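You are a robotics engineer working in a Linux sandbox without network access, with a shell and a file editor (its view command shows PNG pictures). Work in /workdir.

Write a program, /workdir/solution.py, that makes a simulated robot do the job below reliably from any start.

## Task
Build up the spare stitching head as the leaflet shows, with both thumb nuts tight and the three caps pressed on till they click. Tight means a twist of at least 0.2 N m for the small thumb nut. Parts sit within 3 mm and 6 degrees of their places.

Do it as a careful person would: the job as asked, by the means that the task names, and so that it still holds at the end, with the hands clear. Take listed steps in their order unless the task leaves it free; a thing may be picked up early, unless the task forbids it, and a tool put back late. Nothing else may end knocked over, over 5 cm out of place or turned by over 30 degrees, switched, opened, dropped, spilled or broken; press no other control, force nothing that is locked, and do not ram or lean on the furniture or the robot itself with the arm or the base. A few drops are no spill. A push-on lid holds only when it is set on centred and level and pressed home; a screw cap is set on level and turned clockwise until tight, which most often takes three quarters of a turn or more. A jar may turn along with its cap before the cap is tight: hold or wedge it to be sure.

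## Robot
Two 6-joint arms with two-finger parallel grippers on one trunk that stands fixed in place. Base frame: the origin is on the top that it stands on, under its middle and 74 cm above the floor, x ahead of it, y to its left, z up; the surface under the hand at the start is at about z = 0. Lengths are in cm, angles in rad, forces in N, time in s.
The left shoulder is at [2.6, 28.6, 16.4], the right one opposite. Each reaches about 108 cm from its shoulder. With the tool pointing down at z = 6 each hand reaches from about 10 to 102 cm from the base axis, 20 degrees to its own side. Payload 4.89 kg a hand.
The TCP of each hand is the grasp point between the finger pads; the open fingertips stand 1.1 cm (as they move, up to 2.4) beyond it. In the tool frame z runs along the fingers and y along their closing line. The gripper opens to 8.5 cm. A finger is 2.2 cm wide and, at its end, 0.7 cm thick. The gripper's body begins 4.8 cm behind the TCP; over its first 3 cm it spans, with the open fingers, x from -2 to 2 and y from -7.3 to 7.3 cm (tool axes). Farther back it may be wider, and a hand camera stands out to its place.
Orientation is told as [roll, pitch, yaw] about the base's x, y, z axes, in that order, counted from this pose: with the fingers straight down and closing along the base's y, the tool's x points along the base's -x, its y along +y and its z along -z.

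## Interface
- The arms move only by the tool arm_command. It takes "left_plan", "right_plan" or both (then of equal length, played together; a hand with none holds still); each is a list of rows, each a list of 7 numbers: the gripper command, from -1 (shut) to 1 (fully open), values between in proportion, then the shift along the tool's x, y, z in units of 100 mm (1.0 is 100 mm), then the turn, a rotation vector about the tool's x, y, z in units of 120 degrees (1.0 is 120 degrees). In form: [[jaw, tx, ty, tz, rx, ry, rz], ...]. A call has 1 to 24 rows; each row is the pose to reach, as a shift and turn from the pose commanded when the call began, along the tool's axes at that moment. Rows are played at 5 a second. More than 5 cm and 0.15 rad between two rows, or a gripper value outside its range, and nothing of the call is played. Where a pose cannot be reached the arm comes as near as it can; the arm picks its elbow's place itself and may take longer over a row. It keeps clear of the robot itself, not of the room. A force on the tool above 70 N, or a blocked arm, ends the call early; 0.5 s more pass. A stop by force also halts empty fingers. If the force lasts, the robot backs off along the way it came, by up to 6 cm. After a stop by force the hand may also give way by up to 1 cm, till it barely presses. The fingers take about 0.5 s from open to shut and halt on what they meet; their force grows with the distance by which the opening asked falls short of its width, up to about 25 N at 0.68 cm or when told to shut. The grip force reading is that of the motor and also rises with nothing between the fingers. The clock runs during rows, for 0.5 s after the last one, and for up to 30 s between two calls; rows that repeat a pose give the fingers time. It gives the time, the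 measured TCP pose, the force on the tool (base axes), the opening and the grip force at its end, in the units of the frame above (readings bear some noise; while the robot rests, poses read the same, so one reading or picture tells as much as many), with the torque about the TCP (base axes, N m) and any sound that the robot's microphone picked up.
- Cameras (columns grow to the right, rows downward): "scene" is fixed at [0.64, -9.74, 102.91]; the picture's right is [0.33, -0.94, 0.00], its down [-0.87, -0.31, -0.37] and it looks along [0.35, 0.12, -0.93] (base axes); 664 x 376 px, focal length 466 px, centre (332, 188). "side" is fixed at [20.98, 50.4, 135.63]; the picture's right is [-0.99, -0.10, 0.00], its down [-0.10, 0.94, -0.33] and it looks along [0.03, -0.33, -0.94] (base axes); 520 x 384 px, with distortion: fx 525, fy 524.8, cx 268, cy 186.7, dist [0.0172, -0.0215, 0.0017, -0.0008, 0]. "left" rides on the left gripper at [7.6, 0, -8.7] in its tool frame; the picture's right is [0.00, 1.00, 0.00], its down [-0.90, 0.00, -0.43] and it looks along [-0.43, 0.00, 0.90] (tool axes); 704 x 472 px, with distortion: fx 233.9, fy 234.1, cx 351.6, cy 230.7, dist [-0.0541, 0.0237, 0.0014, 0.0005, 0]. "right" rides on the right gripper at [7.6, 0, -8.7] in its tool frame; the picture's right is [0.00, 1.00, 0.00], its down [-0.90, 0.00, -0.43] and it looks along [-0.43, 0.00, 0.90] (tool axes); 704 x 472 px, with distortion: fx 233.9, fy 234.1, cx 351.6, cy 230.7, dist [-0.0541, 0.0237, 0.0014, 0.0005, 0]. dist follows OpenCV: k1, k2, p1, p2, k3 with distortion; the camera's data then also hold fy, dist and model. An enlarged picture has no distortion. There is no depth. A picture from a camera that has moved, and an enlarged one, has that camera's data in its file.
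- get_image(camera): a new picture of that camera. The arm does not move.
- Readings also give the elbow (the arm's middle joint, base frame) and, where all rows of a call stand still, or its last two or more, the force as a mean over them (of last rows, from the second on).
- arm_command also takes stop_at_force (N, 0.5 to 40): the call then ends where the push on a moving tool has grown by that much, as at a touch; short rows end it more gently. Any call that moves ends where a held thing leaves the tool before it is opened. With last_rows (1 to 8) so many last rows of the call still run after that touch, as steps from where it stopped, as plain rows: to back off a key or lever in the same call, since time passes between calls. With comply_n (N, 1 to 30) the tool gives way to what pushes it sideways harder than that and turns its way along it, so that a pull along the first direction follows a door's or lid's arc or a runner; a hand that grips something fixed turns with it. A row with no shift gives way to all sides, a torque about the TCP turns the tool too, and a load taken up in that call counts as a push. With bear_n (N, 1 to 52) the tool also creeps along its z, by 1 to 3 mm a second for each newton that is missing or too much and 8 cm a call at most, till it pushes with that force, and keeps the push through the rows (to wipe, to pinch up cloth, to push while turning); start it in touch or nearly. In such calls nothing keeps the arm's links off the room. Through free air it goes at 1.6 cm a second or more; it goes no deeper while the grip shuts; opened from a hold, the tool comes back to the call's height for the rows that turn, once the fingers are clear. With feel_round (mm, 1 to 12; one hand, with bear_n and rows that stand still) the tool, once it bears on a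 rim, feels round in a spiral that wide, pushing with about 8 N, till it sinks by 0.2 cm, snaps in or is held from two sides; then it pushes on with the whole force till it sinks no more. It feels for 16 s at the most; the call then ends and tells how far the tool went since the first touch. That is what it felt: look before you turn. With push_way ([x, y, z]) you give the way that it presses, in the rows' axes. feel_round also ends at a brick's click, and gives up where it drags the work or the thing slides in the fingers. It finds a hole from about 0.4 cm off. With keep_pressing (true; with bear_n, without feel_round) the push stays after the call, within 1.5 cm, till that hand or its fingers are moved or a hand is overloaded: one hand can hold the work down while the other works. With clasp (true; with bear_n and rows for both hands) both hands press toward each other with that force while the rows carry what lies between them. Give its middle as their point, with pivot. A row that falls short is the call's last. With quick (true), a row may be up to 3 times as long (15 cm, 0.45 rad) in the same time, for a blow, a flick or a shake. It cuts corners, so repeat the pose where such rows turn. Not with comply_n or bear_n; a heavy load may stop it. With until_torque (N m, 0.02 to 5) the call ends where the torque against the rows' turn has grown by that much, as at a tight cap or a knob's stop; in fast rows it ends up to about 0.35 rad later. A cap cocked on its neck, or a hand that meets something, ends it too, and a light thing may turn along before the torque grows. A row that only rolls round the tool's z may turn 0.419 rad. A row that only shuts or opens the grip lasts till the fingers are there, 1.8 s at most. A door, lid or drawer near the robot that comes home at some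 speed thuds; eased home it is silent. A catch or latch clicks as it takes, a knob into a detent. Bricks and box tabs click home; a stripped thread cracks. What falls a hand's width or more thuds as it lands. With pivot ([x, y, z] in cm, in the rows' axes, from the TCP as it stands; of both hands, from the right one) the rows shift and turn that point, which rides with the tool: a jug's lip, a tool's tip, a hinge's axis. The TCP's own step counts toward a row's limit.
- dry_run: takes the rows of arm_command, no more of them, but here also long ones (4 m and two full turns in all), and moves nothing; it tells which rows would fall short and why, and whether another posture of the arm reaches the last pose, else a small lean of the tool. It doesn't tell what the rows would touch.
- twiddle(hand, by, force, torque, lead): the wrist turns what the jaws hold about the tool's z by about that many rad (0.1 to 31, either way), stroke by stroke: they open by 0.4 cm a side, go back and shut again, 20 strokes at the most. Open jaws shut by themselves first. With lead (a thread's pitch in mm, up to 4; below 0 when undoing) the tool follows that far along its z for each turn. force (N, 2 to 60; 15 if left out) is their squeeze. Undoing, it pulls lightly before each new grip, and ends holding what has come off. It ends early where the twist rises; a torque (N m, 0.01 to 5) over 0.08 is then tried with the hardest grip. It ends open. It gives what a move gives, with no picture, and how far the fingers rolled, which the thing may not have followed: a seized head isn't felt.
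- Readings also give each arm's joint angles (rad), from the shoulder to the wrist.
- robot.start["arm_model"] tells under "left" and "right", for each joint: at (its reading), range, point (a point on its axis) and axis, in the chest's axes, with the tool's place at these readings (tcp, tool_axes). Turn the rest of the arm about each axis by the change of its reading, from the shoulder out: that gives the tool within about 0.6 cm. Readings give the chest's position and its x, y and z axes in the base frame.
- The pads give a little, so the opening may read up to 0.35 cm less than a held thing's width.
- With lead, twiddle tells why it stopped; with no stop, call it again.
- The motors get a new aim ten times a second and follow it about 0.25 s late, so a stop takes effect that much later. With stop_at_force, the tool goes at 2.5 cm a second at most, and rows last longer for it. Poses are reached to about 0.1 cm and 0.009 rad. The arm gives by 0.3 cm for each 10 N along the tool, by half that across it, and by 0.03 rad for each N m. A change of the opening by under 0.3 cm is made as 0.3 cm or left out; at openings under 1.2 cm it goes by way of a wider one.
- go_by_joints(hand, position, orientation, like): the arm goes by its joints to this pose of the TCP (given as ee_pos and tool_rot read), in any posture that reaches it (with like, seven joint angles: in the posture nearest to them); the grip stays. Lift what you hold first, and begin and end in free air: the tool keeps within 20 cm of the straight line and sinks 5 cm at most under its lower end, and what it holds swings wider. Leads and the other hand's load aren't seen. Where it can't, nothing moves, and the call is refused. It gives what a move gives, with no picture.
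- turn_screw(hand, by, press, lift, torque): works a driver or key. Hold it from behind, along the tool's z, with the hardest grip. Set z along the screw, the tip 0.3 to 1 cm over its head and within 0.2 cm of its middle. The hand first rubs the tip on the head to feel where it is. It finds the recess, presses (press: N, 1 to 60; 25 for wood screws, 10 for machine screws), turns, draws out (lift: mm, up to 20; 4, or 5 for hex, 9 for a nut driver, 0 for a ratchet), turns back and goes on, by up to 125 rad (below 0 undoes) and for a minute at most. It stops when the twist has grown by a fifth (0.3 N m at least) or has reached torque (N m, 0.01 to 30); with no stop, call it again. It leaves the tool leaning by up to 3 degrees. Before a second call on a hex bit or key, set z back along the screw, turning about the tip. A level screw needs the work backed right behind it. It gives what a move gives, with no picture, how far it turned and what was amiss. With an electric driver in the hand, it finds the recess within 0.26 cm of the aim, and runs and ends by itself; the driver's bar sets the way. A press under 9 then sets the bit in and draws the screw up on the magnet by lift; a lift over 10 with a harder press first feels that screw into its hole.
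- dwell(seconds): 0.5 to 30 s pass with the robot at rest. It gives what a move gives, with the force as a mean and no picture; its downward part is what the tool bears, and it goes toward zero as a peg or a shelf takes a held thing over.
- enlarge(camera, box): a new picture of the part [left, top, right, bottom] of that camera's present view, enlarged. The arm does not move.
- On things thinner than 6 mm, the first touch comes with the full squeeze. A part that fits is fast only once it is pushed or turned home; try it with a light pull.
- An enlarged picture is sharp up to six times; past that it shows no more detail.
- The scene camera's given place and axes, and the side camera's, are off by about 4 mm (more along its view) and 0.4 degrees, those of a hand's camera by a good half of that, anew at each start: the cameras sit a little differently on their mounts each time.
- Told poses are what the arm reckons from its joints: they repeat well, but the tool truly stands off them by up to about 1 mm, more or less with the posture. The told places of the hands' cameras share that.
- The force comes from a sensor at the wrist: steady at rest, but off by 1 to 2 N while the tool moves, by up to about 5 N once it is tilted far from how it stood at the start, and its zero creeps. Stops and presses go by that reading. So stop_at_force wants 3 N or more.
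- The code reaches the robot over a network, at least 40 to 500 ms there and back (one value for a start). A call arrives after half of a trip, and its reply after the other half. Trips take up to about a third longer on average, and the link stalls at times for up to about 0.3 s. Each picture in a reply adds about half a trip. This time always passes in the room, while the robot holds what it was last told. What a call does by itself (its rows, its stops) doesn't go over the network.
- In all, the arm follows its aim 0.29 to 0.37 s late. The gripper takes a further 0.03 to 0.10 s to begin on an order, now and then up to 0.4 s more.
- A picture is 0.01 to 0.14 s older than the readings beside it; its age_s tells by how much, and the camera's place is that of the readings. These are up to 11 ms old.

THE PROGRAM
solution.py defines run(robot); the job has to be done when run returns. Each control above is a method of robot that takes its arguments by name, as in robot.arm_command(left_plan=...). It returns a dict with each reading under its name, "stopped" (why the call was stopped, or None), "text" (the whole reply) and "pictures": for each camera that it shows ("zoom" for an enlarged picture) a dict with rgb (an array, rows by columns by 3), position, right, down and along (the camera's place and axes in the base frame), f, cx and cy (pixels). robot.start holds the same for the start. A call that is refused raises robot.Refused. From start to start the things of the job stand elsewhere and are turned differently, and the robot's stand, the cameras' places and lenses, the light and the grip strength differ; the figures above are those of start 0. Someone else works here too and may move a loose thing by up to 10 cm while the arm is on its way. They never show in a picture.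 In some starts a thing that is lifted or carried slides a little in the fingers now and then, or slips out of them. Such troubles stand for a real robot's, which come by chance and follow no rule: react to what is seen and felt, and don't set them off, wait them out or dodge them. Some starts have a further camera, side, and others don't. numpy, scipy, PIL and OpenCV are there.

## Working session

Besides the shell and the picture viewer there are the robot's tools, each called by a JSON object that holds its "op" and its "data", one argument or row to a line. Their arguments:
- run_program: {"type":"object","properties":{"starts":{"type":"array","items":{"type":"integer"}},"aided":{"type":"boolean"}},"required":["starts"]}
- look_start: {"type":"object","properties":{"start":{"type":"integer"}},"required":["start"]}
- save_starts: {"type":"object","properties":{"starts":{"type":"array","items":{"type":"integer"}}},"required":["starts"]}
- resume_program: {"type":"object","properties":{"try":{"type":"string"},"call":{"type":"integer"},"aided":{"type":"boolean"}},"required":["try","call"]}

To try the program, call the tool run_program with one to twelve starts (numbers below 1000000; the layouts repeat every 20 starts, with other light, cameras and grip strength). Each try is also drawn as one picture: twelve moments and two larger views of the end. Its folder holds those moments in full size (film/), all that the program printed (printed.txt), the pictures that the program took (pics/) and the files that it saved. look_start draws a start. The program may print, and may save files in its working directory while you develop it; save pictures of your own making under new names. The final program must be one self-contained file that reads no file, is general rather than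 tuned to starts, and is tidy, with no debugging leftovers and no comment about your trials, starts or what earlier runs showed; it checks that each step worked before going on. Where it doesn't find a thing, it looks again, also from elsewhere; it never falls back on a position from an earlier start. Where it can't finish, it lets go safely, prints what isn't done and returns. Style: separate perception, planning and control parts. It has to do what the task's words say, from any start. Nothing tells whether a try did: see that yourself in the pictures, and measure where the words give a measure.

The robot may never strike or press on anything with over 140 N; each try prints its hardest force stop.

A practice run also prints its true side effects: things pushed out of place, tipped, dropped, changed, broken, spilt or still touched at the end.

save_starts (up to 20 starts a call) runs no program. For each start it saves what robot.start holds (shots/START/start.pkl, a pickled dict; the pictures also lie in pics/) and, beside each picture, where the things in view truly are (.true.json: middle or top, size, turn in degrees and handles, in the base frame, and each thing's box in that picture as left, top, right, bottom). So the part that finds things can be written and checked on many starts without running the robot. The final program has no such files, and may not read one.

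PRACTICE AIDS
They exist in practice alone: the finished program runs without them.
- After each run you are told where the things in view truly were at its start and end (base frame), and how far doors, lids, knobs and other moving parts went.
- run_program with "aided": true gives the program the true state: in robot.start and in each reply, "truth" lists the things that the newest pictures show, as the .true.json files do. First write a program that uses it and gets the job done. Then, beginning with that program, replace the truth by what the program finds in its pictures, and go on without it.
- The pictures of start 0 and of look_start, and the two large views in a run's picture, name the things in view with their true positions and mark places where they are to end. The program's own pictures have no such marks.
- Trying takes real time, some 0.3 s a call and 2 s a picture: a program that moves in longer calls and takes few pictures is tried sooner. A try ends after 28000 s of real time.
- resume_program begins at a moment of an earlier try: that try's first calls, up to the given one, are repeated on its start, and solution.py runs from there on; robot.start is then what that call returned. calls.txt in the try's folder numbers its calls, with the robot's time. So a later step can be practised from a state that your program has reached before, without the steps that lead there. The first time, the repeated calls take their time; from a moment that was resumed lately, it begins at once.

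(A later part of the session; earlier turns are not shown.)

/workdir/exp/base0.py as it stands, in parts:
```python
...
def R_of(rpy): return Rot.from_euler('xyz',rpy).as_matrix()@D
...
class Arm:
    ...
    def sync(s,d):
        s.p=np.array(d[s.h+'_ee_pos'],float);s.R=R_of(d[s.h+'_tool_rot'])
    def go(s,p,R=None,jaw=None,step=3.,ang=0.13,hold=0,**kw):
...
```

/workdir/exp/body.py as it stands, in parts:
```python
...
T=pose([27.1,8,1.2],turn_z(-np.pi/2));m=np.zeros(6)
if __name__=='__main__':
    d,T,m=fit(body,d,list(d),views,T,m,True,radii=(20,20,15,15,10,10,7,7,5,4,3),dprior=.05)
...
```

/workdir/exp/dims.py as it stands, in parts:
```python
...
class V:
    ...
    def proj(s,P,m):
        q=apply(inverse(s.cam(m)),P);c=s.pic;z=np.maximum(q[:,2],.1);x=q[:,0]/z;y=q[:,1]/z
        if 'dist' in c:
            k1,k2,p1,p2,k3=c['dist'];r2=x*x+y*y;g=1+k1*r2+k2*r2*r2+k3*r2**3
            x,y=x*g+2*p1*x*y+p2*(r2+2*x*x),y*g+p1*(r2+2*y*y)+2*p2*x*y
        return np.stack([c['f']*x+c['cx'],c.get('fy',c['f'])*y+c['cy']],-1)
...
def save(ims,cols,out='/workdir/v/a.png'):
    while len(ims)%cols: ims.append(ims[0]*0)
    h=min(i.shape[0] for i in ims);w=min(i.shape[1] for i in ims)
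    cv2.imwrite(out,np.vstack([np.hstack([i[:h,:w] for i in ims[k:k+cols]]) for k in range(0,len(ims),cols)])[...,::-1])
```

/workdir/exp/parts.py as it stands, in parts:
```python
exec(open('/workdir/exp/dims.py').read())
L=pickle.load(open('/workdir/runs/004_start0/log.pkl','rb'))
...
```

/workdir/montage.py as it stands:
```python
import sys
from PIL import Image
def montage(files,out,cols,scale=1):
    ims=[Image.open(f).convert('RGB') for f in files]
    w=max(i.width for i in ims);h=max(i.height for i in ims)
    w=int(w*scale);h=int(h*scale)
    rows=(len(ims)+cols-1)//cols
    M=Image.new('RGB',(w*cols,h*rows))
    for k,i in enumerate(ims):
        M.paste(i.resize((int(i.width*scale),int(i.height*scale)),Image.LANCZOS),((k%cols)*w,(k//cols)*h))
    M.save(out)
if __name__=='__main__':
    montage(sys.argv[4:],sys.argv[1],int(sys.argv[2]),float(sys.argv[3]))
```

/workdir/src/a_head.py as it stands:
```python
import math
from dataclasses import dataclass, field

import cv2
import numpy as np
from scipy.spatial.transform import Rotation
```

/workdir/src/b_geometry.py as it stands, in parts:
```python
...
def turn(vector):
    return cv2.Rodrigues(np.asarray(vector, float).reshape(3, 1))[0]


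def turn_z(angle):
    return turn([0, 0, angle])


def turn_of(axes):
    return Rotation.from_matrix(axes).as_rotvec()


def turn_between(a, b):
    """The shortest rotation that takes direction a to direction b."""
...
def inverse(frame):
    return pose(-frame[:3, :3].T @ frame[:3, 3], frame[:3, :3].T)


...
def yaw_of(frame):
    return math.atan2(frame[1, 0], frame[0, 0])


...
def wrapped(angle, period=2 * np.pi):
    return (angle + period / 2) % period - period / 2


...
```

View /workdir/v/a.png

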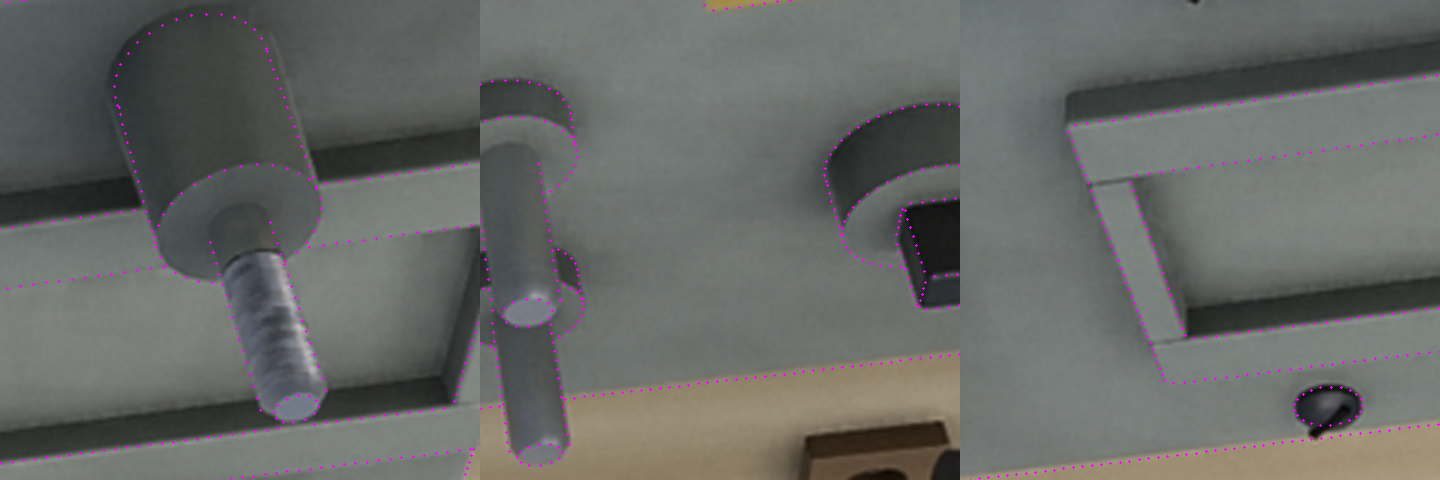

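View /workdir/v/b.png

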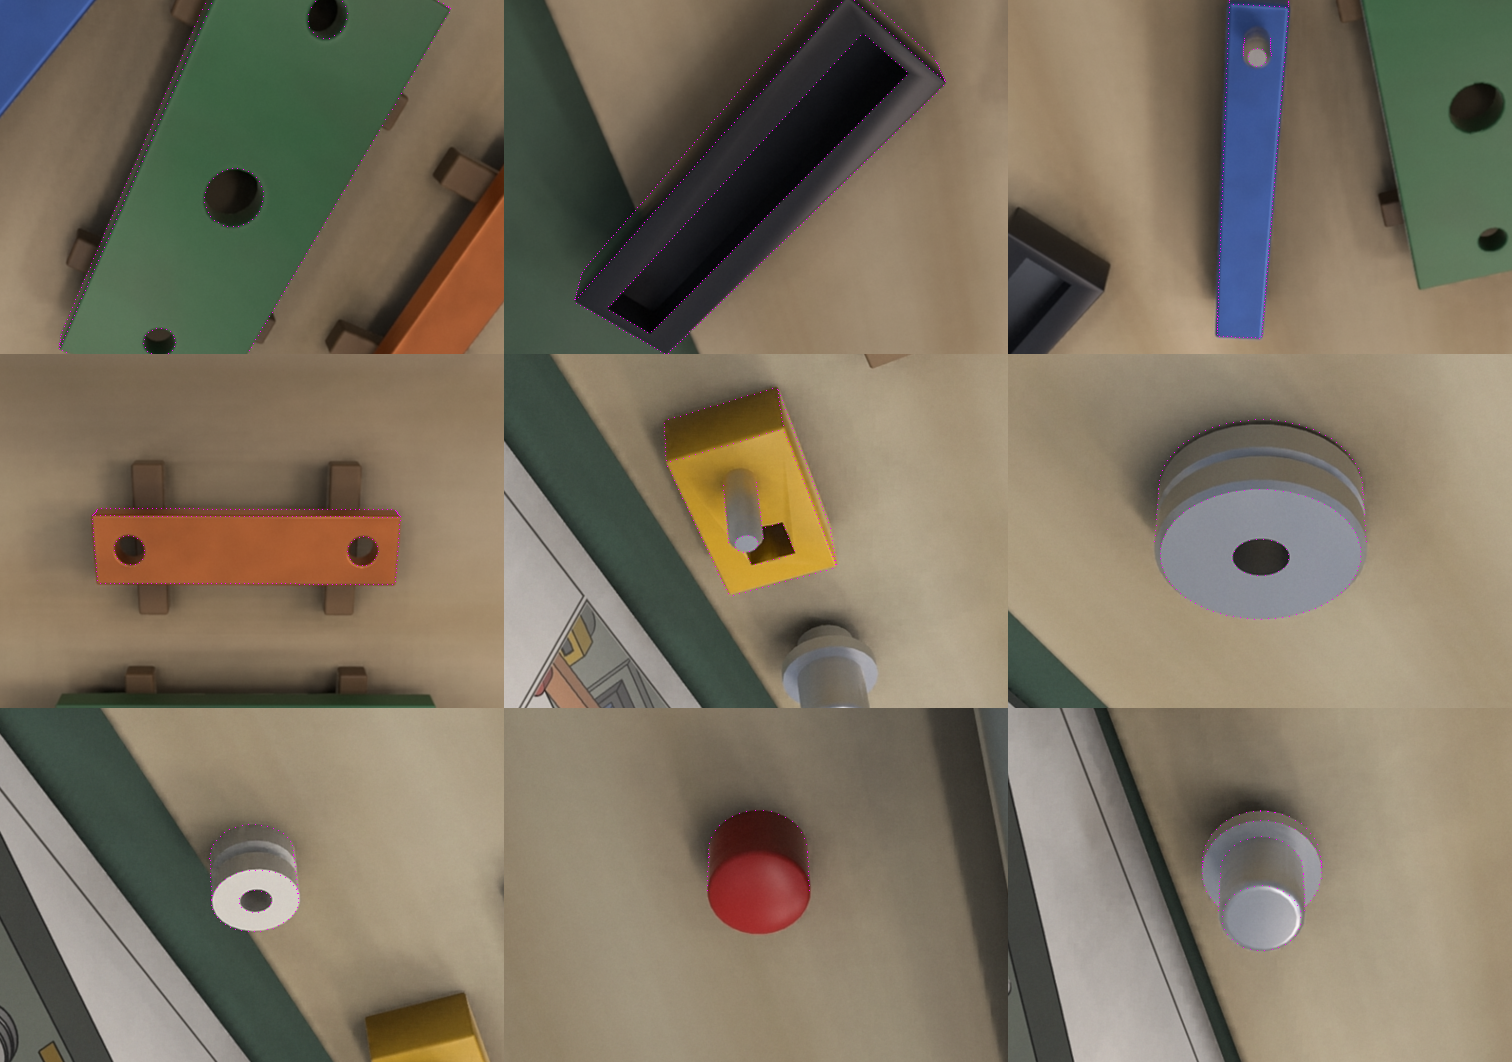

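```bash
cd /workdir; python3 - <<'E'
import pickle,numpy as np
L=pickle.load(open('runs/004_start0/log.pkl','rb'))
for i in list(range(1,30,4))+list(range(73,111,2)): print(i,L[i][0][:8],L[i][2],L[i][3])
E
cat exp/base0.py > solution.py; cat >> solution.py <<'E'
def run(robot):
    L=Arm(robot,'left');Rr=Arm(robot,'right')
    def dry(A,poses):
        rows=[[1.,*map(float,A.R.T@(np.array(p)-A.p)/10),*map(float,Rot.from_matrix(A.R.T@R_of(r)).as_rotvec()/(2*np.pi/3))] for p,r in poses]
        d=robot.dry_run(**{A.h+'_plan':rows});print(poses,'\n  ',{k:v for k,v in d.items() if k not in('truth','text')},d['text'])
    L.go([30,45,35])
    dry(Rr,[([30,0,14],[0,0,0]),([30,0,4],[0,0,0])])
    dry(Rr,[([15,-26.5,14],[0,0,0]),([15,-26.5,2.6],[0,0,0])])
    dry(Rr,[([5,-21,14],[0,0,-1.5]),([5,-21,2.6],[0,0,-1.5])])
    dry(Rr,[([5,-11,14],[0,0,1.5]),([5,-11,2.6],[0,0,1.5])])
    dry(Rr,[([10,0,14],[0,0,0]),([10,0,2.6],[0,0,0])])
    dry(Rr,[([30,40,14],[0,0,0]),([30,40,2.6],[0,0,0])])
    d=Rr.go([35,-30,12]);print(d['text'])
    for jaw in (1,0,-.6,-1):
        Rr.go([35,-30,4.6],jaw=jaw,hold=3)
        d=Rr.go([35,-30,1.5],step=.14,stop_at_force=3);print(jaw,d['stopped'],d['right_ee_pos'],d['right_opening'],d['right_wrist_force'],d['right_grip_force'],d['time'])
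        Rr.sync(d)
    print(d['text'])
    Rr.go([33,-18,16],hold=3)
    for jaw in (1,0,-.6,-1):
        d=Rr.go([33,-18,16],jaw=jaw,hold=4);print(d['right_opening'])
        robot.enlarge(camera='right',box=[200,180,504,384])
E
```

```text
1 body [26.04, 14.99, 15.06] [0.0, 0.0, 0.0]
5 body [26.72, 14.08, 15.01] [-0.002, -0.002, 1.197]
9 body [27.8, 14.35, 15.01] [0.004, -0.002, 2.396]
13 body [26.73, 14.08, 14.95] [0.0, 0.003, 1.197]
17 body [26.08, 14.97, 15.04] [0.0, 0.001, -0.002]
21 body [26.66, 15.86, 15.03] [-0.003, 0.0, -1.102]
25 body [27.46, 15.89, 15.04] [0.0, -0.003, -2.004]
29 body [20.98, 13.95, 14.11] [0.043, -0.473, -0.173]
73 white wi [44.3, -32.21, 12.41] [0.007, 0.047, -0.955]
75 white wi [22.08, -25.88, 11.22] [0.039, 0.031, -0.157]
77 white wi [21.82, -26.19, 12.17] [0.063, -0.017, 0.031]
79 white wi [23.65, -26.95, 11.86] [-0.279, -0.082, -2.047]
81 wire swi [57.89, -31.3, 2.34] [-0.276, 0.094, -1.442]
83 wire swi [45.34, 14.2, 16.05] [-0.002, -0.298, 1.3]
85 wire swi [46.9, 16.56, 16.35] [-0.001, -0.005, -0.798]
87 red cran [36.99, -2.75, 12.71] [0.002, -0.002, 0.002]
89 red cran [35.44, -4.98, 12.56] [0.0, -0.302, 1.3]
91 red cran [36.73, -3.41, 12.8] [-0.002, -0.002, -0.801]
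93 black ro [17.91, -24.47, 11.76] [-0.002, -0.002, -0.072]
95 black ro [17.75, -24.76, 13.85] [0.021, -0.028, 0.082]
97 black ro [19.58, -25.39, 13.5] [-0.239, -0.113, -2.0]
99 small th [21.73, -31.25, 15.19] [-0.26, -0.064, -1.827]
101 small th [20.06, -29.15, 15.45] [-0.141, -0.068, -0.515]
103 small th [21.14, -30.79, 15.34] [-0.136, -0.237, -2.618]
105 black ro [44.68, -15.64, 8.73] [-0.26, -0.068, -1.829]
107 black ro [42.97, -13.54, 9.03] [-0.141, -0.072, -0.511]
109 black ro [44.07, -15.21, 8.91] [-0.135, -0.232, -2.621]
```

{"op": "run_program", "data": {
  "starts": [0],
  "aided": true
}}

```text
start 0: the program ran to its end; ended at 41 s after 25 calls; force stops 0; side effects: none; picture: runs/005_start0/film.png
truly, at the start (base frame, cm): stitching head body middle [27.1, 8.0, 5.0], turned -90.0 degrees; black bender bar middle [44.9, 39.7, 1.9], turned 34.0 degrees; blue driver bar middle [34.6, 35.7, 2.7], turned -109.0 degrees; yellow crank arm middle [45.9, 12.2, 2.6], turned 175.0 degrees; bronze drive link middle [22.1, 35.0, 2.3], turned -90.0 degrees; steel feed roller middle [42.5, -6.0, 1.9], turned 149.0 degrees; steel feed roller middle [48.8, -22.6, 1.6], turned 61.0 degrees; white wire roller middle [47.1, 4.8, 1.8], turned -89.0 degrees; white wire roller middle [49.9, -26.3, 0.8], turned -88.0 degrees; white wire roller middle [26.7, -24.2, 1.8], turned -164.0 degrees; green face plate middle [28.6, 35.0, 2.3], turned -90.0 degrees; wire swivel middle [46.3, 17.3, 2.4], turned -154.0 degrees; red crank cap middle [36.1, -2.7, 1.8], turned -164.0 degrees; black roller cap middle [15.1, -26.5, 0.6], turned 105.0 degrees; small thumb nut middle [42.0, -29.3, 1.9], turned -180.0 degrees; black roller cap middle [20.7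, -10.4, 1.8], turned -168.0 degrees
truly, at the end (base frame, cm): stitching head body middle [27.1, 8.0, 5.0], turned -90.0 degrees; black bender bar middle [44.9, 39.7, 1.9], turned 35.0 degrees; blue driver bar middle [34.6, 35.7, 2.7], turned -109.0 degrees; yellow crank arm middle [45.9, 12.2, 2.6], turned 175.0 degrees; bronze drive link middle [22.1, 35.0, 2.3], turned -90.0 degrees; steel feed roller middle [42.5, -6.0, 1.9], turned 149.0 degrees; steel feed roller middle [48.8, -22.6, 1.6], turned 61.0 degrees; white wire roller middle [47.1, 4.8, 1.8], turned -89.0 degrees; white wire roller middle [49.9, -26.3, 0.8], turned -88.0 degrees; white wire roller middle [26.7, -24.2, 1.8], turned -164.0 degrees; green face plate middle [28.6, 35.0, 2.3], turned -90.0 degrees; wire swivel middle [46.3, 17.3, 2.4], turned -154.0 degrees; red crank cap middle [36.1, -2.7, 1.8], turned -164.0 degrees; black roller cap middle [15.1, -26.5, 0.6], turned 105.0 degrees; small thumb nut middle [42.0, -29.3, 1.9], turned -180.0 degrees; black roller cap middle [20.7, -10.4, 1.8], turned -168.0 degrees
 0.0, 1.0]]
stopped stopped in row 20 (right hand): the force on the tool changed by as much as was asked; the commanded pose now lies on the row's line, as far along as the tool got
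1 stopped in row 20 (right hand): the force on the tool changed by as much as was asked; the commanded pose now lies on the row's line, as far along as the tool got [34.98, -30.04, 2.27] 8.53 [-0.5, -0.2, 0.4] 0.1 14.3
stopped stopped in row 11 (right hand): the force on the tool changed by as much as was asked; the commanded pose now lies on the row's line, as far along as the tool got
0 stopped in row 11 (right hand): the force on the tool changed by as much as was asked; the commanded pose now lies on the row's line, as far along as the tool got [35.01, -29.94, 3.41] 4.33 [-0.8, 0.2, 0.7] 0.0 19.0
stopped stopped in row 10 (right hand): the force on the tool changed by as much as was asked; the commanded pose now lies on the row's line, as far along as the tool got
-0.6 stopped in row 10 (right hand): the force on the tool changed by as much as was asked; the commanded pose now lies on the row's line, as far along as the tool got [35.05, -30.0, 3.61] 1.73 [-0.7, -0.1, 0.5] 0.1 23.3
stopped stopped in row 10 (right hand): the force on the tool changed by as much as was asked; the commanded pose now lies on the row's line, as far along as the tool got
-1 stopped in row 10 (right hand): the force on the tool changed by as much as was asked; the commanded pose now lies on the row's line, as far along as the tool got [34.99, -30.05, 3.6] 0.0 [0.2, -0.1, 0.5] 19.3 27.8
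time: 27.8
left_ee_pos: [30.0, 44.96, 34.99]
left_tool_rot: [0.0, -0.002, 0.0]
left_wrist_force: [0.1, 0.1, 0.3]
left_wrist_torque: [0.0, 0.01, -0.02]
left_opening: 8.53
left_grip_force: 0.0
left_joint angles: [-0.71, -0.709, 0.0, 2.009, 1.3, 1.571, -0.71]
left_elbow: [-14.52, 23.4, 48.7]
right_ee_pos: [34.99, -30.05, 3.6]
right_tool_rot: [0.003, 0.0, 0.0]
right_wrist_force: [0.2, -0.1, 0.5]
right_wrist_torque: [0.01, -0.01, 0.02]
right_opening: 0.0
right_grip_force: 19.3
right_joint angles: [-0.052, -0.143, 0.0, 2.613, 2.47, 1.567, -0.052]
right_elbow: [0.0, -40.99, 58.51]
right joints allow a turn about the tool's z of: [2.967, -2.967]
chest position: [-0.0, -0.0, 16.39]
chest axes: [[1.0, 0.0, 0.0], [0.0, 1.0, 0.0], [0.0, 0.0, 1.0]]
stopped in row 10 (right hand): the force on the tool changed by as much as was asked; the commanded pose now lies on the row's line, as far along as the tool got
8.53
4.28
1.68
0.0
```

```bash
cd /workdir; head -c 3600 runs/005_start0/printed.txt | cut -c1-700; python3 montage.py v/a.png 2 1 runs/005_start0/pics/*zoom.png
```

```text
[([30, 0, 14], [0, 0, 0]), ([30, 0, 4], [0, 0, 0])] 
   {'stopped': None, 'every row is in reach': '', 'pictures': {}} every row is in reach
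[([15, -26.5, 14], [0, 0, 0]), ([15, -26.5, 2.6], [0, 0, 0])] 
   {'stopped': None, 'right hand would fall short': "row 1, 2 (row 1: the arm would meet the robot's body; short by 2.6 cm and 0.0 rad; no clear posture reaches the last pose from here; it does with the tool turned by [-0.192, -0.192, 0.0] rad about the base axes)", 'pictures': {}} right hand would fall short: row 1, 2 (row 1: the arm would meet the robot's body; short by 2.6 cm and 0.0 rad; no clear posture reaches the last pose from here; it does with the tool turned by [-0.192, -0.192, 0.0] rad about the base axes)
[([5, -21, 14], [0, 0, -1.5]), ([5, -21, 2.6], [0, 0, -1.5])] 
   {'stopped': None, 'right hand would fall short': "row 2 (row 2: the arm would meet the robot's body; short by 3.9 cm and 0.0 rad; no clear posture reaches the last pose from here; it does with the tool turned by [0.192, -0.175, 0.0] rad about the base axes)", 'pictures': {}} right hand would fall short: row 2 (row 2: the arm would meet the robot's body; short by 3.9 cm and 0.0 rad; no clear posture reaches the last pose from here; it does with the tool turned by [0.192, -0.175, 0.0] rad about the base axes)
[([5, -11, 14], [0, 0, 1.5]), ([5, -11, 2.6], [0, 0, 1.5])] 
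   {'stopped': None, 'every row is in reach': '', 'pictures': {}} every row is in reach
[([10, 0, 14], [0, 0, 0]), ([10, 0, 2.6], [0, 0, 0])] 
   {'stopped': None, 'right hand would fall short': "row 2 (row 2: the arm would meet the robot's body; short by 3.7 cm and 0.0 rad; no clear posture reaches the last pose from here; it does with the tool turned by [-0.192, 0.192, 0.0] rad about the base axes)", 'pictures': {}} right hand would fall short: row 2 (row 2: the arm would meet the robot's body; short by 3.7 cm and 0.0 rad; no clear posture reaches the last pose from here; it does with the tool turned by [-0.192, 0.192, 0.0] rad about the base axes)
[([30, 40, 14], [0, 0, 0]), ([30, 40, 2.6], [0, 0, 0])] 
   {'stopped': None, 'right hand would fall short': 'row 1, 2 (row 1: the arm would meet the other arm; short by 7.0 cm and 0.0 rad; another posture of the arm reaches the last pose)', 'pictures': {}} right hand would fall short: row 1, 2 (row 1: the arm would meet the other arm; short by 7.0 cm and 0.0 rad; another posture of the arm reaches the last pose)
time: 7.4
left_ee_pos: [30.0, 44.95, 34.99]
left_tool_rot: [0.0, 0.0, 0.0]
left_wrist_force: [0.0, 0.3, 0.2]
left_wrist_torque: [-0.05, -0.01, -0.01]
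left_opening: 8.53
left_grip_force: 0.0
left_joint angles: [-0.71, -0.709, 0.0, 2.007, 1.3, 1.571, -0.71]
left_elbow: [-14.51, 23.4, 48.7]
right_ee_pos: [34.98, -30.04, 11.97]
right_tool_rot: [0.002, -0.001, 0.0]
right_wrist_force: [-0.5, 0.1, 0.1]
right_wrist_torque: [-0.02, -0.09, 0.03]
right_opening: 8.53
right_grip_force: 0.1
right_joint angles: [-0.051, -0.374, 0.0, 2.473, 2.1, 1.569, -0.051]
right_elbow: [-9.49, -40.5, 56.02]
right joints allow a turn about the tool's z of: [2.967, -2.967]
chest position: [-0.0, -0.0, 16.39]
chest axes: [[1.0, 0.0, 0.0], [0.0, 1.0, 0.0], [0.0, 0.0, 1.0]]
stopped stopped in row 20 (right hand): the force on the tool changed by as much as was asked; the commanded pose now lies on the row's line, as far along as the tool got
1 stopped in row 20 (right hand): the force on the tool changed by as much as was asked; the commanded pose now lies on the row's line, as far along as the tool got [34.98, -30.04, 2.27] 8.53 [-0.5, -0.2, 0.4] 0.1 14.3
stopped stopped
```

View /workdir/v/a.png

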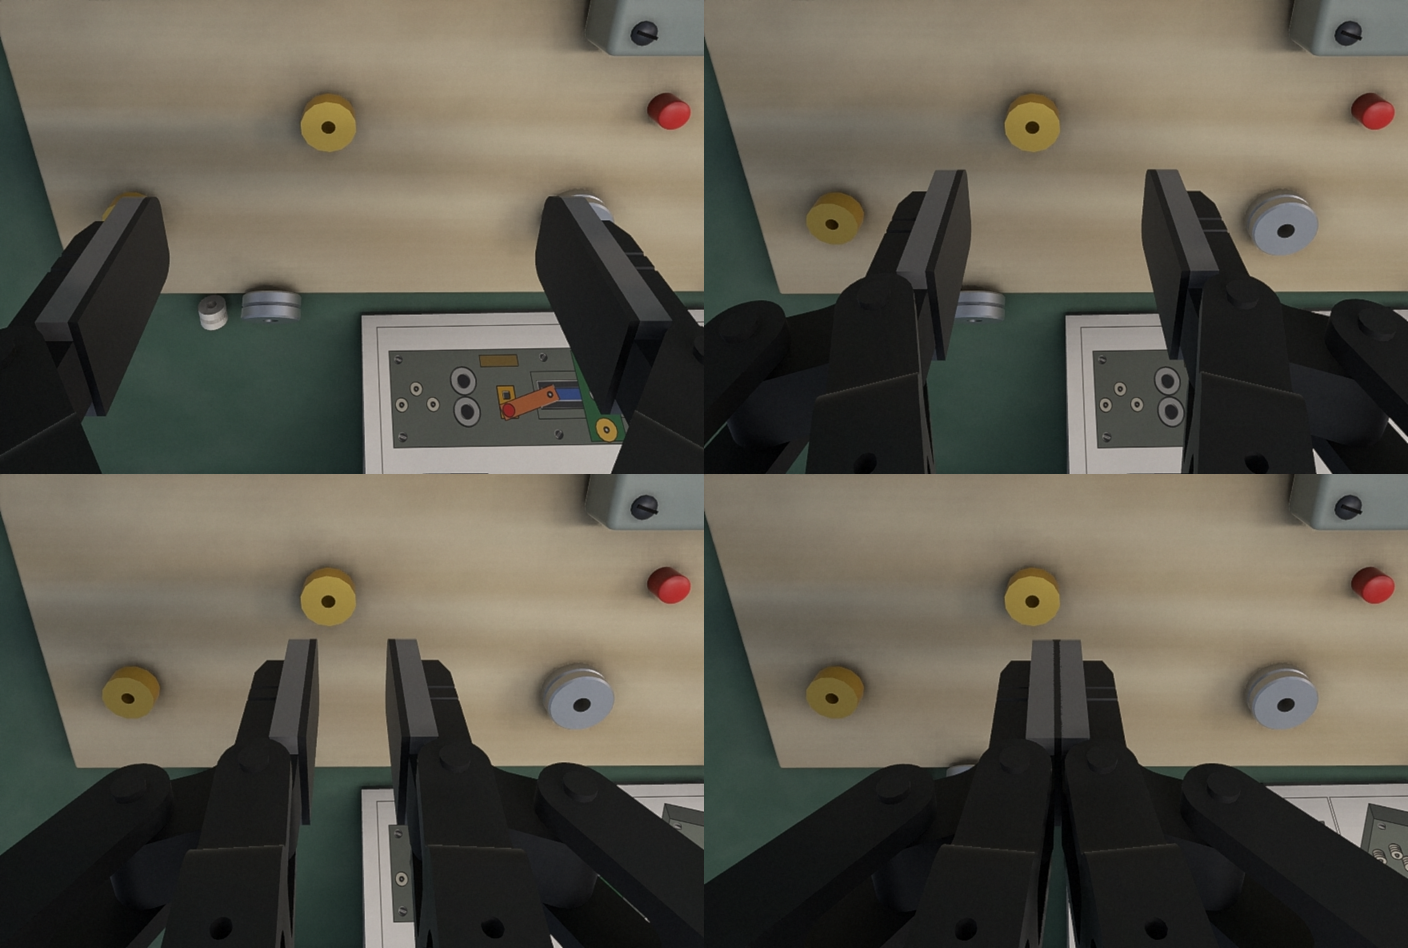

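```bash
cd /workdir; cat > src/g_control.py <<'E'


# ======================================================================================
# Control: the arms
# ======================================================================================

class Trouble(Exception):
    """A step did not work; what follows looks again and tries anew."""


class Hand:
    """One arm with its gripper and camera, moved by absolute poses of the TCP."""

    def __init__(self, robot, side, readings):
        self.robot, self.side, self.readings = robot, side, readings
        self.kinematics = Kinematics(robot.start, side)
        self.mount = np.eye(4)
        self.aim = self.pose
        self.gap = MAX_OPENING

    def read(self, name):
        return np.array(self.readings[f"{self.side}_{name}"], float)

    @property
    def pose(self):
        return pose(self.read("ee_pos"), Rotation.from_euler("xyz", self.read("tool_rot")).as_matrix() @ TOOL_DOWN)

    @property
    def opening(self):
        return float(self.read("opening"))

    def note(self, reply):
        """Keep the newest readings, and take up the measured pose as the aim where the two have parted."""
        self.readings.update({key: value for key, value in reply.items() if key.startswith(("left_", "right_"))})
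        lag = inverse(self.aim) @ self.pose
        if reply["stopped"] or np.linalg.norm(lag[:3, 3]) > 0.3 or np.linalg.norm(turn_of(lag[:3, :3])) > 0.02:
            self.aim = self.pose
        return reply

    def rows(self, poses):
        jaw = float(np.clip(2 * self.gap / MAX_OPENING - 1, -1, 1))
        steps = [inverse(self.aim) @ frame for frame in poses]
        return [[jaw, *map(float, step[:3, 3] / 10), *map(float, turn_of(step[:3, :3]) / (2 * np.pi / 3))]
                for step in steps]

    def play(self, poses, **options):
        """Go through the poses, in as many calls as it takes; gives the last reply."""
        while True:
            count = 1
            while count < min(len(poses), 24) and np.linalg.norm(turn_of((inverse(self.aim) @ poses[count])[:3, :3])) < 2.6:
                count += 1
            reply = self.robot.arm_command(**{f"{self.side}_plan": self.rows(poses[:count])}, **options)
            goal, poses = poses[count - 1], poses[count:]
            self.aim = goal
            self.note(reply)
            if reply["stopped"] or not poses or math.dist(self.pose[:3, 3], goal[:3, 3]) > 1.5:
                return reply
            if self.aim is not goal:
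                poses = line(self.aim, poses[0], 3.0) + poses[1:]

    def route(self, waypoints, step):
        joints, start, poses = self.read("joint angles"), self.aim, []
        for goal in waypoints:
            spin, joints = self.kinematics.spin(joints, start, goal)
            poses += line(start, goal, step, spin)
            start = goal
        return poses

    def go(self, *waypoints, step=3.5):
        """Move through free air and come to rest."""
        poses = self.route(waypoints, step)
        reply = self.play(poses + poses[-1:])
        miss = inverse(waypoints[-1]) @ self.pose
        if reply["stopped"] or np.linalg.norm(miss[:3, 3]) > 1.0 or np.linalg.norm(turn_of(miss[:3, :3])) > 0.05:
            raise Trouble(f"the {self.side} hand did not get there: {reply['stopped'] or 'out of reach'}")

    def set_gap(self, gap):
        self.gap = gap
        return self.play([self.aim] * 3)

    def picture(self):
        return self.robot.get_image(camera=self.side)["pictures"][self.side]
E
cat > src/f_kin.py <<'E'


MAX_OPENING = 8.53


def tool_pose(position, yaw, lean=(0.0, 0.0)):
    """The tool pointing down, turned by yaw, then leant by a level rotation vector."""
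    return pose(position, turn([lean[0], lean[1], 0.0]) @ turn_z(yaw) @ TOOL_DOWN)


def yaw_and_lean(tool):
    swing = turn_between(-UP, tool[:3, 2])
    return yaw_of(swing.T @ tool[:3, :3] @ TOOL_DOWN), turn_of(swing)[:2]


def line(start, goal, step, spin=None):
    """Poses from start to goal, a step apart at most, that turn by spin about the tool's axis on the way."""
    (yaw, lean), (end_yaw, end_lean) = yaw_and_lean(start), yaw_and_lean(goal)
    spin = wrapped(end_yaw - yaw) if spin is None else spin
    shift = goal[:3, 3] - start[:3, 3]
    count = max(1, math.ceil(np.linalg.norm(shift) / step), math.ceil((abs(spin) + math.dist(lean, end_lean)) / 0.14))
    return [tool_pose(start[:3, 3] + shift * t, yaw + spin * t, lean + (end_lean - lean) * t)
            for t in np.arange(1, count + 1) / count]


class Kinematics:
    """Where an arm stands, and how its wrist has to roll between two poses."""

    def __init__(self, start, side):
        model = start["arm_model"][side]
        self.sign = 1.0 if side == "left" else -1.0
        points = np.array(model["point"]) + start["chest position"]
        self.base = points[0, :2]
        self.offset = abs((points[5] - points[0]) @ model["axis"][1])
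        self.length = math.dist(points[5], np.array(model["tcp"]) + start["chest position"])
        self.length = math.sqrt(self.length ** 2 - 100.0)

    def heading(self, tool):
        """The direction of the arm's plane in the base frame."""
        wrist = tool[:2, 3] - self.length * tool[:2, 2] - self.base
        aside = math.asin(min(1.0, self.offset / np.linalg.norm(wrist)))
        return math.atan2(wrist[1], wrist[0]) + self.sign * aside

    def roll(self, tool):
        """The last joint's angle at this pose."""
        return wrapped(self.sign * (yaw_and_lean(tool)[0] - self.heading(tool)))

    def spin(self, joints, start, goal):
        """The turn about the tool's axis that keeps the last joint in its range."""
        return self.sign * (self.roll(goal) - self.roll(start)) + wrapped(self.heading(goal) - self.heading(start)), joints
E
cat > build.sh <<'E'
#!/bin/bash
# build.sh file... : concatenates into solution.py
cd /workdir; cat "$@" > solution.py; python3 -m py_compile solution.py
E
chmod +x build.sh
cat > exp/t1.py <<'E'
def run(robot):
    import re,pickle
    rd=dict(robot.start);L=Hand(robot,'left',rd);R=Hand(robot,'right',rd)
    print(L.kinematics.__dict__)
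    L.go(tool_pose([52,45,48],0));R.go(tool_pose([30,0,14],0.))
    rng=np.random.default_rng(0)
    for k in range(14):
        g=tool_pose(np.array([30,0,14])+(rng.normal(size=3)*.1 if k%7 else [0,0,3]),0.3)
        R.go(g);print((R.pose[:3,3]-g[:3,3]).round(2),turn_of(R.pose[:3,:3]@g[:3,:3].T).round(4),round(R.kinematics.roll(g),2),R.read('joint angles')[6])
    for k in range(6):
        g=tool_pose([30,0,13.5-k*.5],0.3)
        R.go(g,step=.1);print('down',(R.pose[:3,3]-g[:3,3]).round(2),turn_of(R.pose[:3,:3]@g[:3,:3].T).round(4))
    res={}
    def scan(H,pts):
        for p in pts:
            s=''
            for j,yaw in enumerate(np.arange(8)*np.pi/4):
                g=tool_pose(p,yaw);up=tool_pose([p[0],p[1],15],yaw)
                spin,_=H.kinematics.spin(None,H.aim,up)
                P=line(H.aim,up,1000,spin);P=[P[i] for i in np.unique(np.linspace(0,len(P)-1,5).astype(int))]+[g]
                t=robot.dry_run(**{H.side+'_plan':H.rows(P)})['text']
                s+='.' if 'every row' in t else ('b' if 'body' in t else 'o' if 'other arm' in t else 'j' if 'joint' in t else 'x')
                res[H.side,tuple(p),j]=t
            print(H.side,p,s)
    R.go(tool_pose([35,-5,16],0))
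    scan(R,[(22,40,4.4),(22,30,4.4),(27,40,4.4),(33.6,40,4.4),(18.4,26,2.5),(15.6,17.4,2.5),(11,9.6,2.5),(10,0,2.5),(5,-11,2.5),(5,-21,2.5),(13,-19,2.5),(15,-30,2.5),(20,-20,2.5),(27,-24,3.7),(30,-32,3.7),(35,-35,3.7)])
    R.go(tool_pose([52,-42,48],0));L.go(tool_pose([35,10,16],0))
    scan(L,[(22,40,4.4),(22,30,4.4),(27,40,4.4),(28.6,35,4.4),(33.6,40,4.4),(18.4,26,2.5),(10,0,2.5),(5,-11,2.5),(5,-21,2.5),(13,-19,2.5),(15,-30,2.5),(20,-20,2.5),(27,-24,3.7),(30,-32,3.7),(27,19,9)])
    pickle.dump(res,open('res.pkl','wb'))
E
./build.sh src/{a_head,b_geometry,f_kin,g_control}.py exp/t1.py
```

```text
(no output)
```

{"op": "run_program", "data": {
  "starts": [0],
  "aided": true
}}

```text
start 0: the program ran to its end; ended at 121 s after 273 calls; force stops 0; side effects: none; picture: runs/006_start0/film.png
truly, at the start (base frame, cm): stitching head body middle [27.1, 8.0, 5.0], turned -90.0 degrees; black bender bar middle [44.9, 39.7, 1.9], turned 34.0 degrees; blue driver bar middle [34.6, 35.7, 2.7], turned -109.0 degrees; yellow crank arm middle [45.9, 12.2, 2.6], turned 175.0 degrees; bronze drive link middle [22.1, 35.0, 2.3], turned -90.0 degrees; steel feed roller middle [42.5, -6.0, 1.9], turned 149.0 degrees; steel feed roller middle [48.8, -22.6, 1.6], turned 61.0 degrees; white wire roller middle [47.1, 4.8, 1.8], turned -89.0 degrees; white wire roller middle [49.9, -26.3, 0.8], turned -88.0 degrees; white wire roller middle [26.7, -24.2, 1.8], turned -164.0 degrees; green face plate middle [28.6, 35.0, 2.3], turned -90.0 degrees; wire swivel middle [46.3, 17.3, 2.4], turned -154.0 degrees; red crank cap middle [36.1, -2.7, 1.8], turned -164.0 degrees; black roller cap middle [15.1, -26.5, 0.6], turned 105.0 degrees; small thumb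 nut middle [42.0, -29.3, 1.9], turned -180.0 degrees; black roller cap middle [20.7, -10.4, 1.8], turned -168.0 degrees
truly, at the end (base frame, cm): stitching head body middle [27.1, 8.0, 5.0], turned -90.0 degrees; black bender bar middle [44.9, 39.7, 1.9], turned 34.0 degrees; blue driver bar middle [34.6, 35.7, 2.7], turned -109.0 degrees; yellow crank arm middle [45.9, 12.2, 2.6], turned 175.0 degrees; bronze drive link middle [22.1, 35.0, 2.3], turned -90.0 degrees; steel feed roller middle [42.5, -6.0, 1.9], turned 149.0 degrees; steel feed roller middle [48.8, -22.6, 1.6], turned 61.0 degrees; white wire roller middle [47.1, 4.8, 1.8], turned -89.0 degrees; white wire roller middle [49.9, -26.3, 0.8], turned -88.0 degrees; white wire roller middle [26.7, -24.2, 1.8], turned -164.0 degrees; green face plate middle [28.6, 35.0, 2.3], turned -90.0 degrees; wire swivel middle [46.3, 17.3, 2.4], turned -154.0 degrees; red crank cap middle [36.1, -2.7, 1.8], turned -164.0 degrees; black roller cap middle [15.1, -26.5, 0.6], turned 105.0 degrees; small thumb nut middle [42.0, -29.3, 1.9], turned -180.0 degrees; black roller cap middle [20.7, -10.4, 1.8], turned -168.0 degrees
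{'sign': 1.0, 'base': array([ 6., 42.]), 'offset': np.float64(13.403413), 'length': 24.202993616492982}
[ 0.02 -0.01  0.03] [0.0019 0.0006 0.002 ] 0.47 0.468
[-0.01 -0.05 -0.  ] [ 0.0025 -0.0013  0.002 ] 0.47 0.468
[-0.02 -0.01  0.02] [ 0.0025 -0.0013  0.002 ] 0.47 0.468
[-0.02  0.01  0.02] [ 0.0025 -0.0013  0.002 ] 0.47 0.469
[0.04 0.   0.04] [ 0.0025 -0.0013  0.002 ] 0.47 0.469
[-0.01  0.01  0.03] [ 0.0025 -0.0013  0.002 ] 0.47 0.473
[ 0.   -0.04  0.03] [ 0.0025 -0.0013  0.002 ] 0.47 0.469
[ 0.03 -0.06 -0.03] [0.0019 0.0006 0.002 ] 0.47 0.468
[-0.01 -0.06  0.02] [ 0.0025 -0.0013  0.002 ] 0.47 0.469
[ 0.04 -0.02 -0.04] [0.0019 0.0006 0.002 ] 0.47 0.464
[ 0.04  0.02 -0.01] [ 0.0025 -0.0013  0.002 ] 0.47 0.468
[ 0.05 -0.   -0.  ] [ 0.0025 -0.0013  0.002 ] 0.47 0.469
[ 0.06 -0.03  0.04] [ 0.0025 -0.0013  0.002 ] 0.47 0.469
[-0.   -0.04 -0.02] [0.0019 0.0006 0.002 ] 0.47 0.468
down [ 0.05 -0.03 -0.05] [0.0019 0.0006 0.002 ]
down [ 0.01 -0.02  0.02] [0.0019 0.0006 0.002 ]
down [ 0.05 -0.03 -0.06] [0.0019 0.0006 0.002 ]
down [-0.02 -0.04  0.02] [ 0.0025 -0.0013  0.002 ]
down [-0.03 -0.04 -0.01] [0.0019 0.0006 0.002 ]
down [ 0.01 -0.04  0.01] [0.0019 0.0006 0.002 ]
right (22, 40, 4.4) oooooooo
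right (22, 30, 4.4) oooooooo
right (27, 40, 4.4) .....j..
right (33.6, 40, 4.4) .....j..
right (18.4, 26, 2.5) oooooooo
right (15.6, 17.4, 2.5) oooooooo
right (11, 9.6, 2.5) .....j..
right (10, 0, 2.5) b.b..jb.
right (5, -11, 2.5) .....j..
right (5, -21, 2.5) bbbbbjbb
right (13, -19, 2.5) bbbbbbbb
right (15, -30, 2.5) bbbbbbbb
right (20, -20, 2.5) ........
right (27, -24, 3.7) ........
right (30, -32, 3.7) ....j...
right (35, -35, 3.7) ....j...
left (22, 40, 4.4) bbbbbbbb
left (22, 30, 4.4) bbbbbbbb
left (27, 40, 4.4) bbbbbbbb
left (28.6, 35, 4.4) ....j...
left (33.6, 40, 4.4) ....j...
left (18.4, 26, 2.5) bbbbbbbb
left (10, 0, 2.5) b.bj..b.
left (5, -11, 2.5) ..oj....
left (5, -21, 2.5) oooooooo
left (13, -19, 2.5) oooooooo
left (15, -30, 2.5) oooooooo
left (20, -20, 2.5) oooo.ooo
left (27, -24, 3.7) o..j....
left (30, -32, 3.7) ...j....
left (27, 19, 9) ........
```

```bash
cd /workdir; cat > exp/t1.py <<'E'
def run(robot):
    import re,pickle
    rd=dict(robot.start);L=Hand(robot,'left',rd);R=Hand(robot,'right',rd)
    def park(H,h,r,z):
        s=H.kinematics.sign;h=np.radians(h)*s
        p=H.kinematics.base+r*np.array([np.cos(h),np.sin(h)])+s*13.4*np.array([np.sin(h),-np.cos(h)])
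        return tool_pose([*p,z],h)
    def scan(H,pts):
        for p in pts:
            s=''
            for j,yaw in enumerate(np.arange(4)*np.pi/2):
                g=tool_pose(p,yaw);up=tool_pose([p[0],p[1],15],yaw)
                spin,_=H.kinematics.spin(None,H.aim,up)
                P=line(H.aim,up,1000,spin);P=[P[i] for i in np.unique(np.linspace(0,len(P)-1,5).astype(int))]+[g]
                t=robot.dry_run(**{H.side+'_plan':H.rows(P)})['text']
                s+='.' if 'every row' in t else ('b' if 'body' in t else 'o' if 'other arm' in t else 'j' if 'joint' in t else 'x')
            print(H.side[0],p[:2],s,end='; ')
        print()
    R.go(tool_pose([35,-15,16],0))
    for h,r,z in ((-30,22,50),(-55,18,55),(-75,15,55)):
        g=park(L,h,r,z)
        try: L.go(tool_pose([35,25,50],0),g)
        except Trouble as e: print(e)
        print(h,r,z,L.pose[:3,3],L.read('joint angles'),L.read('elbow'))
        scan(R,[(22,40,4.4),(22,35,4.4),(22,30,4.4),(18.4,26,2.5),(15.6,17.4,2.5),(11,20,2.5),(14,30,2.5),(11,9.6,2.5)])
        robot.get_image(camera='scene')
    L.go(tool_pose([35,25,50],0),tool_pose([35,15,16],0))
    for h,r,z in ((-55,18,55),):
        g=park(R,h,r,z)
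        try: R.go(tool_pose([35,-25,50],0),g)
        except Trouble as e: print(e)
        scan(L,[(10,0,2.5),(5,-11,2.5),(5,-21,2.5),(13,-19,2.5),(15,-30,2.5),(15,-26.5,2.5),(20,-20,2.5),(27,-24,3.7)])
E
./build.sh src/{a_head,b_geometry,f_kin,g_control}.py exp/t1.py
```

```text
(no output)
```

{"op": "run_program", "data": {
  "starts": [0],
  "aided": true
}}

```text
start 0: the program ran to its end; ended at 65 s after 137 calls; force stops 0; side effects: none; picture: runs/007_start0/film.png
truly, at the start (base frame, cm): stitching head body middle [27.1, 8.0, 5.0], turned -90.0 degrees; black bender bar middle [44.9, 39.7, 1.9], turned 34.0 degrees; blue driver bar middle [34.6, 35.7, 2.7], turned -109.0 degrees; yellow crank arm middle [45.9, 12.2, 2.6], turned 175.0 degrees; bronze drive link middle [22.1, 35.0, 2.3], turned -90.0 degrees; steel feed roller middle [42.5, -6.0, 1.9], turned 149.0 degrees; steel feed roller middle [48.8, -22.6, 1.6], turned 61.0 degrees; white wire roller middle [47.1, 4.8, 1.8], turned -89.0 degrees; white wire roller middle [49.9, -26.3, 0.8], turned -88.0 degrees; white wire roller middle [26.7, -24.2, 1.8], turned -164.0 degrees; green face plate middle [28.6, 35.0, 2.3], turned -90.0 degrees; wire swivel middle [46.3, 17.3, 2.4], turned -154.0 degrees; red crank cap middle [36.1, -2.7, 1.8], turned -164.0 degrees; black roller cap middle [15.1, -26.5, 0.6], turned 105.0 degrees; small thumb nut middle [42.0, -29.3, 1.9], turned -180.0 degrees; black roller cap middle [20.7, -10.4, 1.8], turned -168.0 degrees
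truly, at the end (base frame, cm): stitching head body middle [27.1, 8.0, 5.0], turned -90.0 degrees; black bender bar middle [44.9, 39.7, 1.9], turned 34.0 degrees; blue driver bar middle [34.6, 35.7, 2.7], turned -109.0 degrees; yellow crank arm middle [45.9, 12.2, 2.6], turned 175.0 degrees; bronze drive link middle [22.1, 35.0, 2.3], turned -90.0 degrees; steel feed roller middle [42.5, -6.0, 1.9], turned 149.0 degrees; steel feed roller middle [48.8, -22.6, 1.6], turned 61.0 degrees; white wire roller middle [47.1, 4.8, 1.8], turned -89.0 degrees; white wire roller middle [49.9, -26.3, 0.8], turned -88.0 degrees; white wire roller middle [26.7, -24.2, 1.8], turned -164.0 degrees; green face plate middle [28.6, 35.0, 2.3], turned -90.0 degrees; wire swivel middle [46.3, 17.3, 2.4], turned -154.0 degrees; red crank cap middle [36.1, -2.7, 1.8], turned -164.0 degrees; black roller cap middle [15.1, -26.5, 0.6], turned 105.0 degrees; small thumb nut middle [42.0, -29.3, 1.9], turned -180.0 degrees; black roller cap middle [20.7, -10.4, 1.8], turned -168.0 degrees
-30 22 50 [18.37 19.36 49.98] [ 0.52  -0.524  0.     1.531  1.009  1.567 -0.005] [-12.81  51.9   53.21]
r (22, 40) o...; r (22, 35) ....; r (22, 30) ....; r (18.4, 26) ....; r (15.6, 17.4) ....; r (11, 20) ....; r (14, 30) oooo; r (11, 9.6) ....; 
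-55 18 55 [ 5.35 19.59 55.05] [ 0.956 -0.525  0.     1.368  0.841  1.569  0.   ] [-6.91 58.99 53.21]
r (22, 40) o...; r (22, 35) ....; r (22, 30) ....; r (18.4, 26) ....; r (15.6, 17.4) ....; r (11, 20) ....; r (14, 30) o.oo; r (11, 9.6) ....; 
-75 15 55 [-3.1  24.15 55.04] [ 1.311 -0.578  0.     1.381  0.801  1.571  0.003] [-0.61 64.31 51.98]
r (22, 40) o...; r (22, 35) ....; r (22, 30) ....; r (18.4, 26) ....; r (15.6, 17.4) ....; r (11, 20) ....; r (14, 30) b.bo; r (11, 9.6) ....; 
the right hand did not get there: stopped in row 20 (right hand): the arm was blocked (forearm on something outside); the commanded pose is now the measured one
l (10, 0) bbbb; l (5, -11) ..j.; l (5, -21) oooo; l (13, -19) ..j.; l (15, -30) ooo.; l (15, -26.5) o.o.; l (20, -20) ..j.; l (27, -24) ..j.;
```

```bash
cd /workdir; cat > exp/ortho.py <<'E'
exec(open('/workdir/exp/dims.py').read())
def ortho(v,z,x0,x1,y0,y1,res,m=np.zeros(6)):
    X,Y=np.meshgrid(np.arange(x1,x0,-res),np.arange(y1,y0,-res),indexing='ij')
    uv=v.proj(np.c_[X.ravel(),Y.ravel(),np.full(X.size,z)],m).reshape(*X.shape,2).astype(np.float32)
    im=cv2.remap(v.rgb,uv[...,0],uv[...,1],cv2.INTER_LINEAR)
    for x in range(int(x0//10*10+10),int(x1),10):
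        r=int((x1-x)/res);im[r,::4]=(255,255,0);cv2.putText(im,str(x),(0,r),0,.4,(255,255,0))
    for y in range(int(y0//10*10+10),int(y1),10):
        c=int((y1-y)/res);im[::4,c]=(255,255,0);cv2.putText(im,str(y),(c,10),0,.4,(255,255,0))
    return im
if __name__=='__main__':
    ims=[]
    for s,c in ((0,'scene'),(10,'scene'),(12,'scene'),(18,'side')):
        d=pickle.load(open(f'/workdir/shots/{s}/start.pkl','rb'));ims.append(ortho(V(d['pictures'][c]),0,-20,90,-80,85,.2))
    save(ims,2)
E
python3 exp/ortho.py
```

```text
(no output)
```

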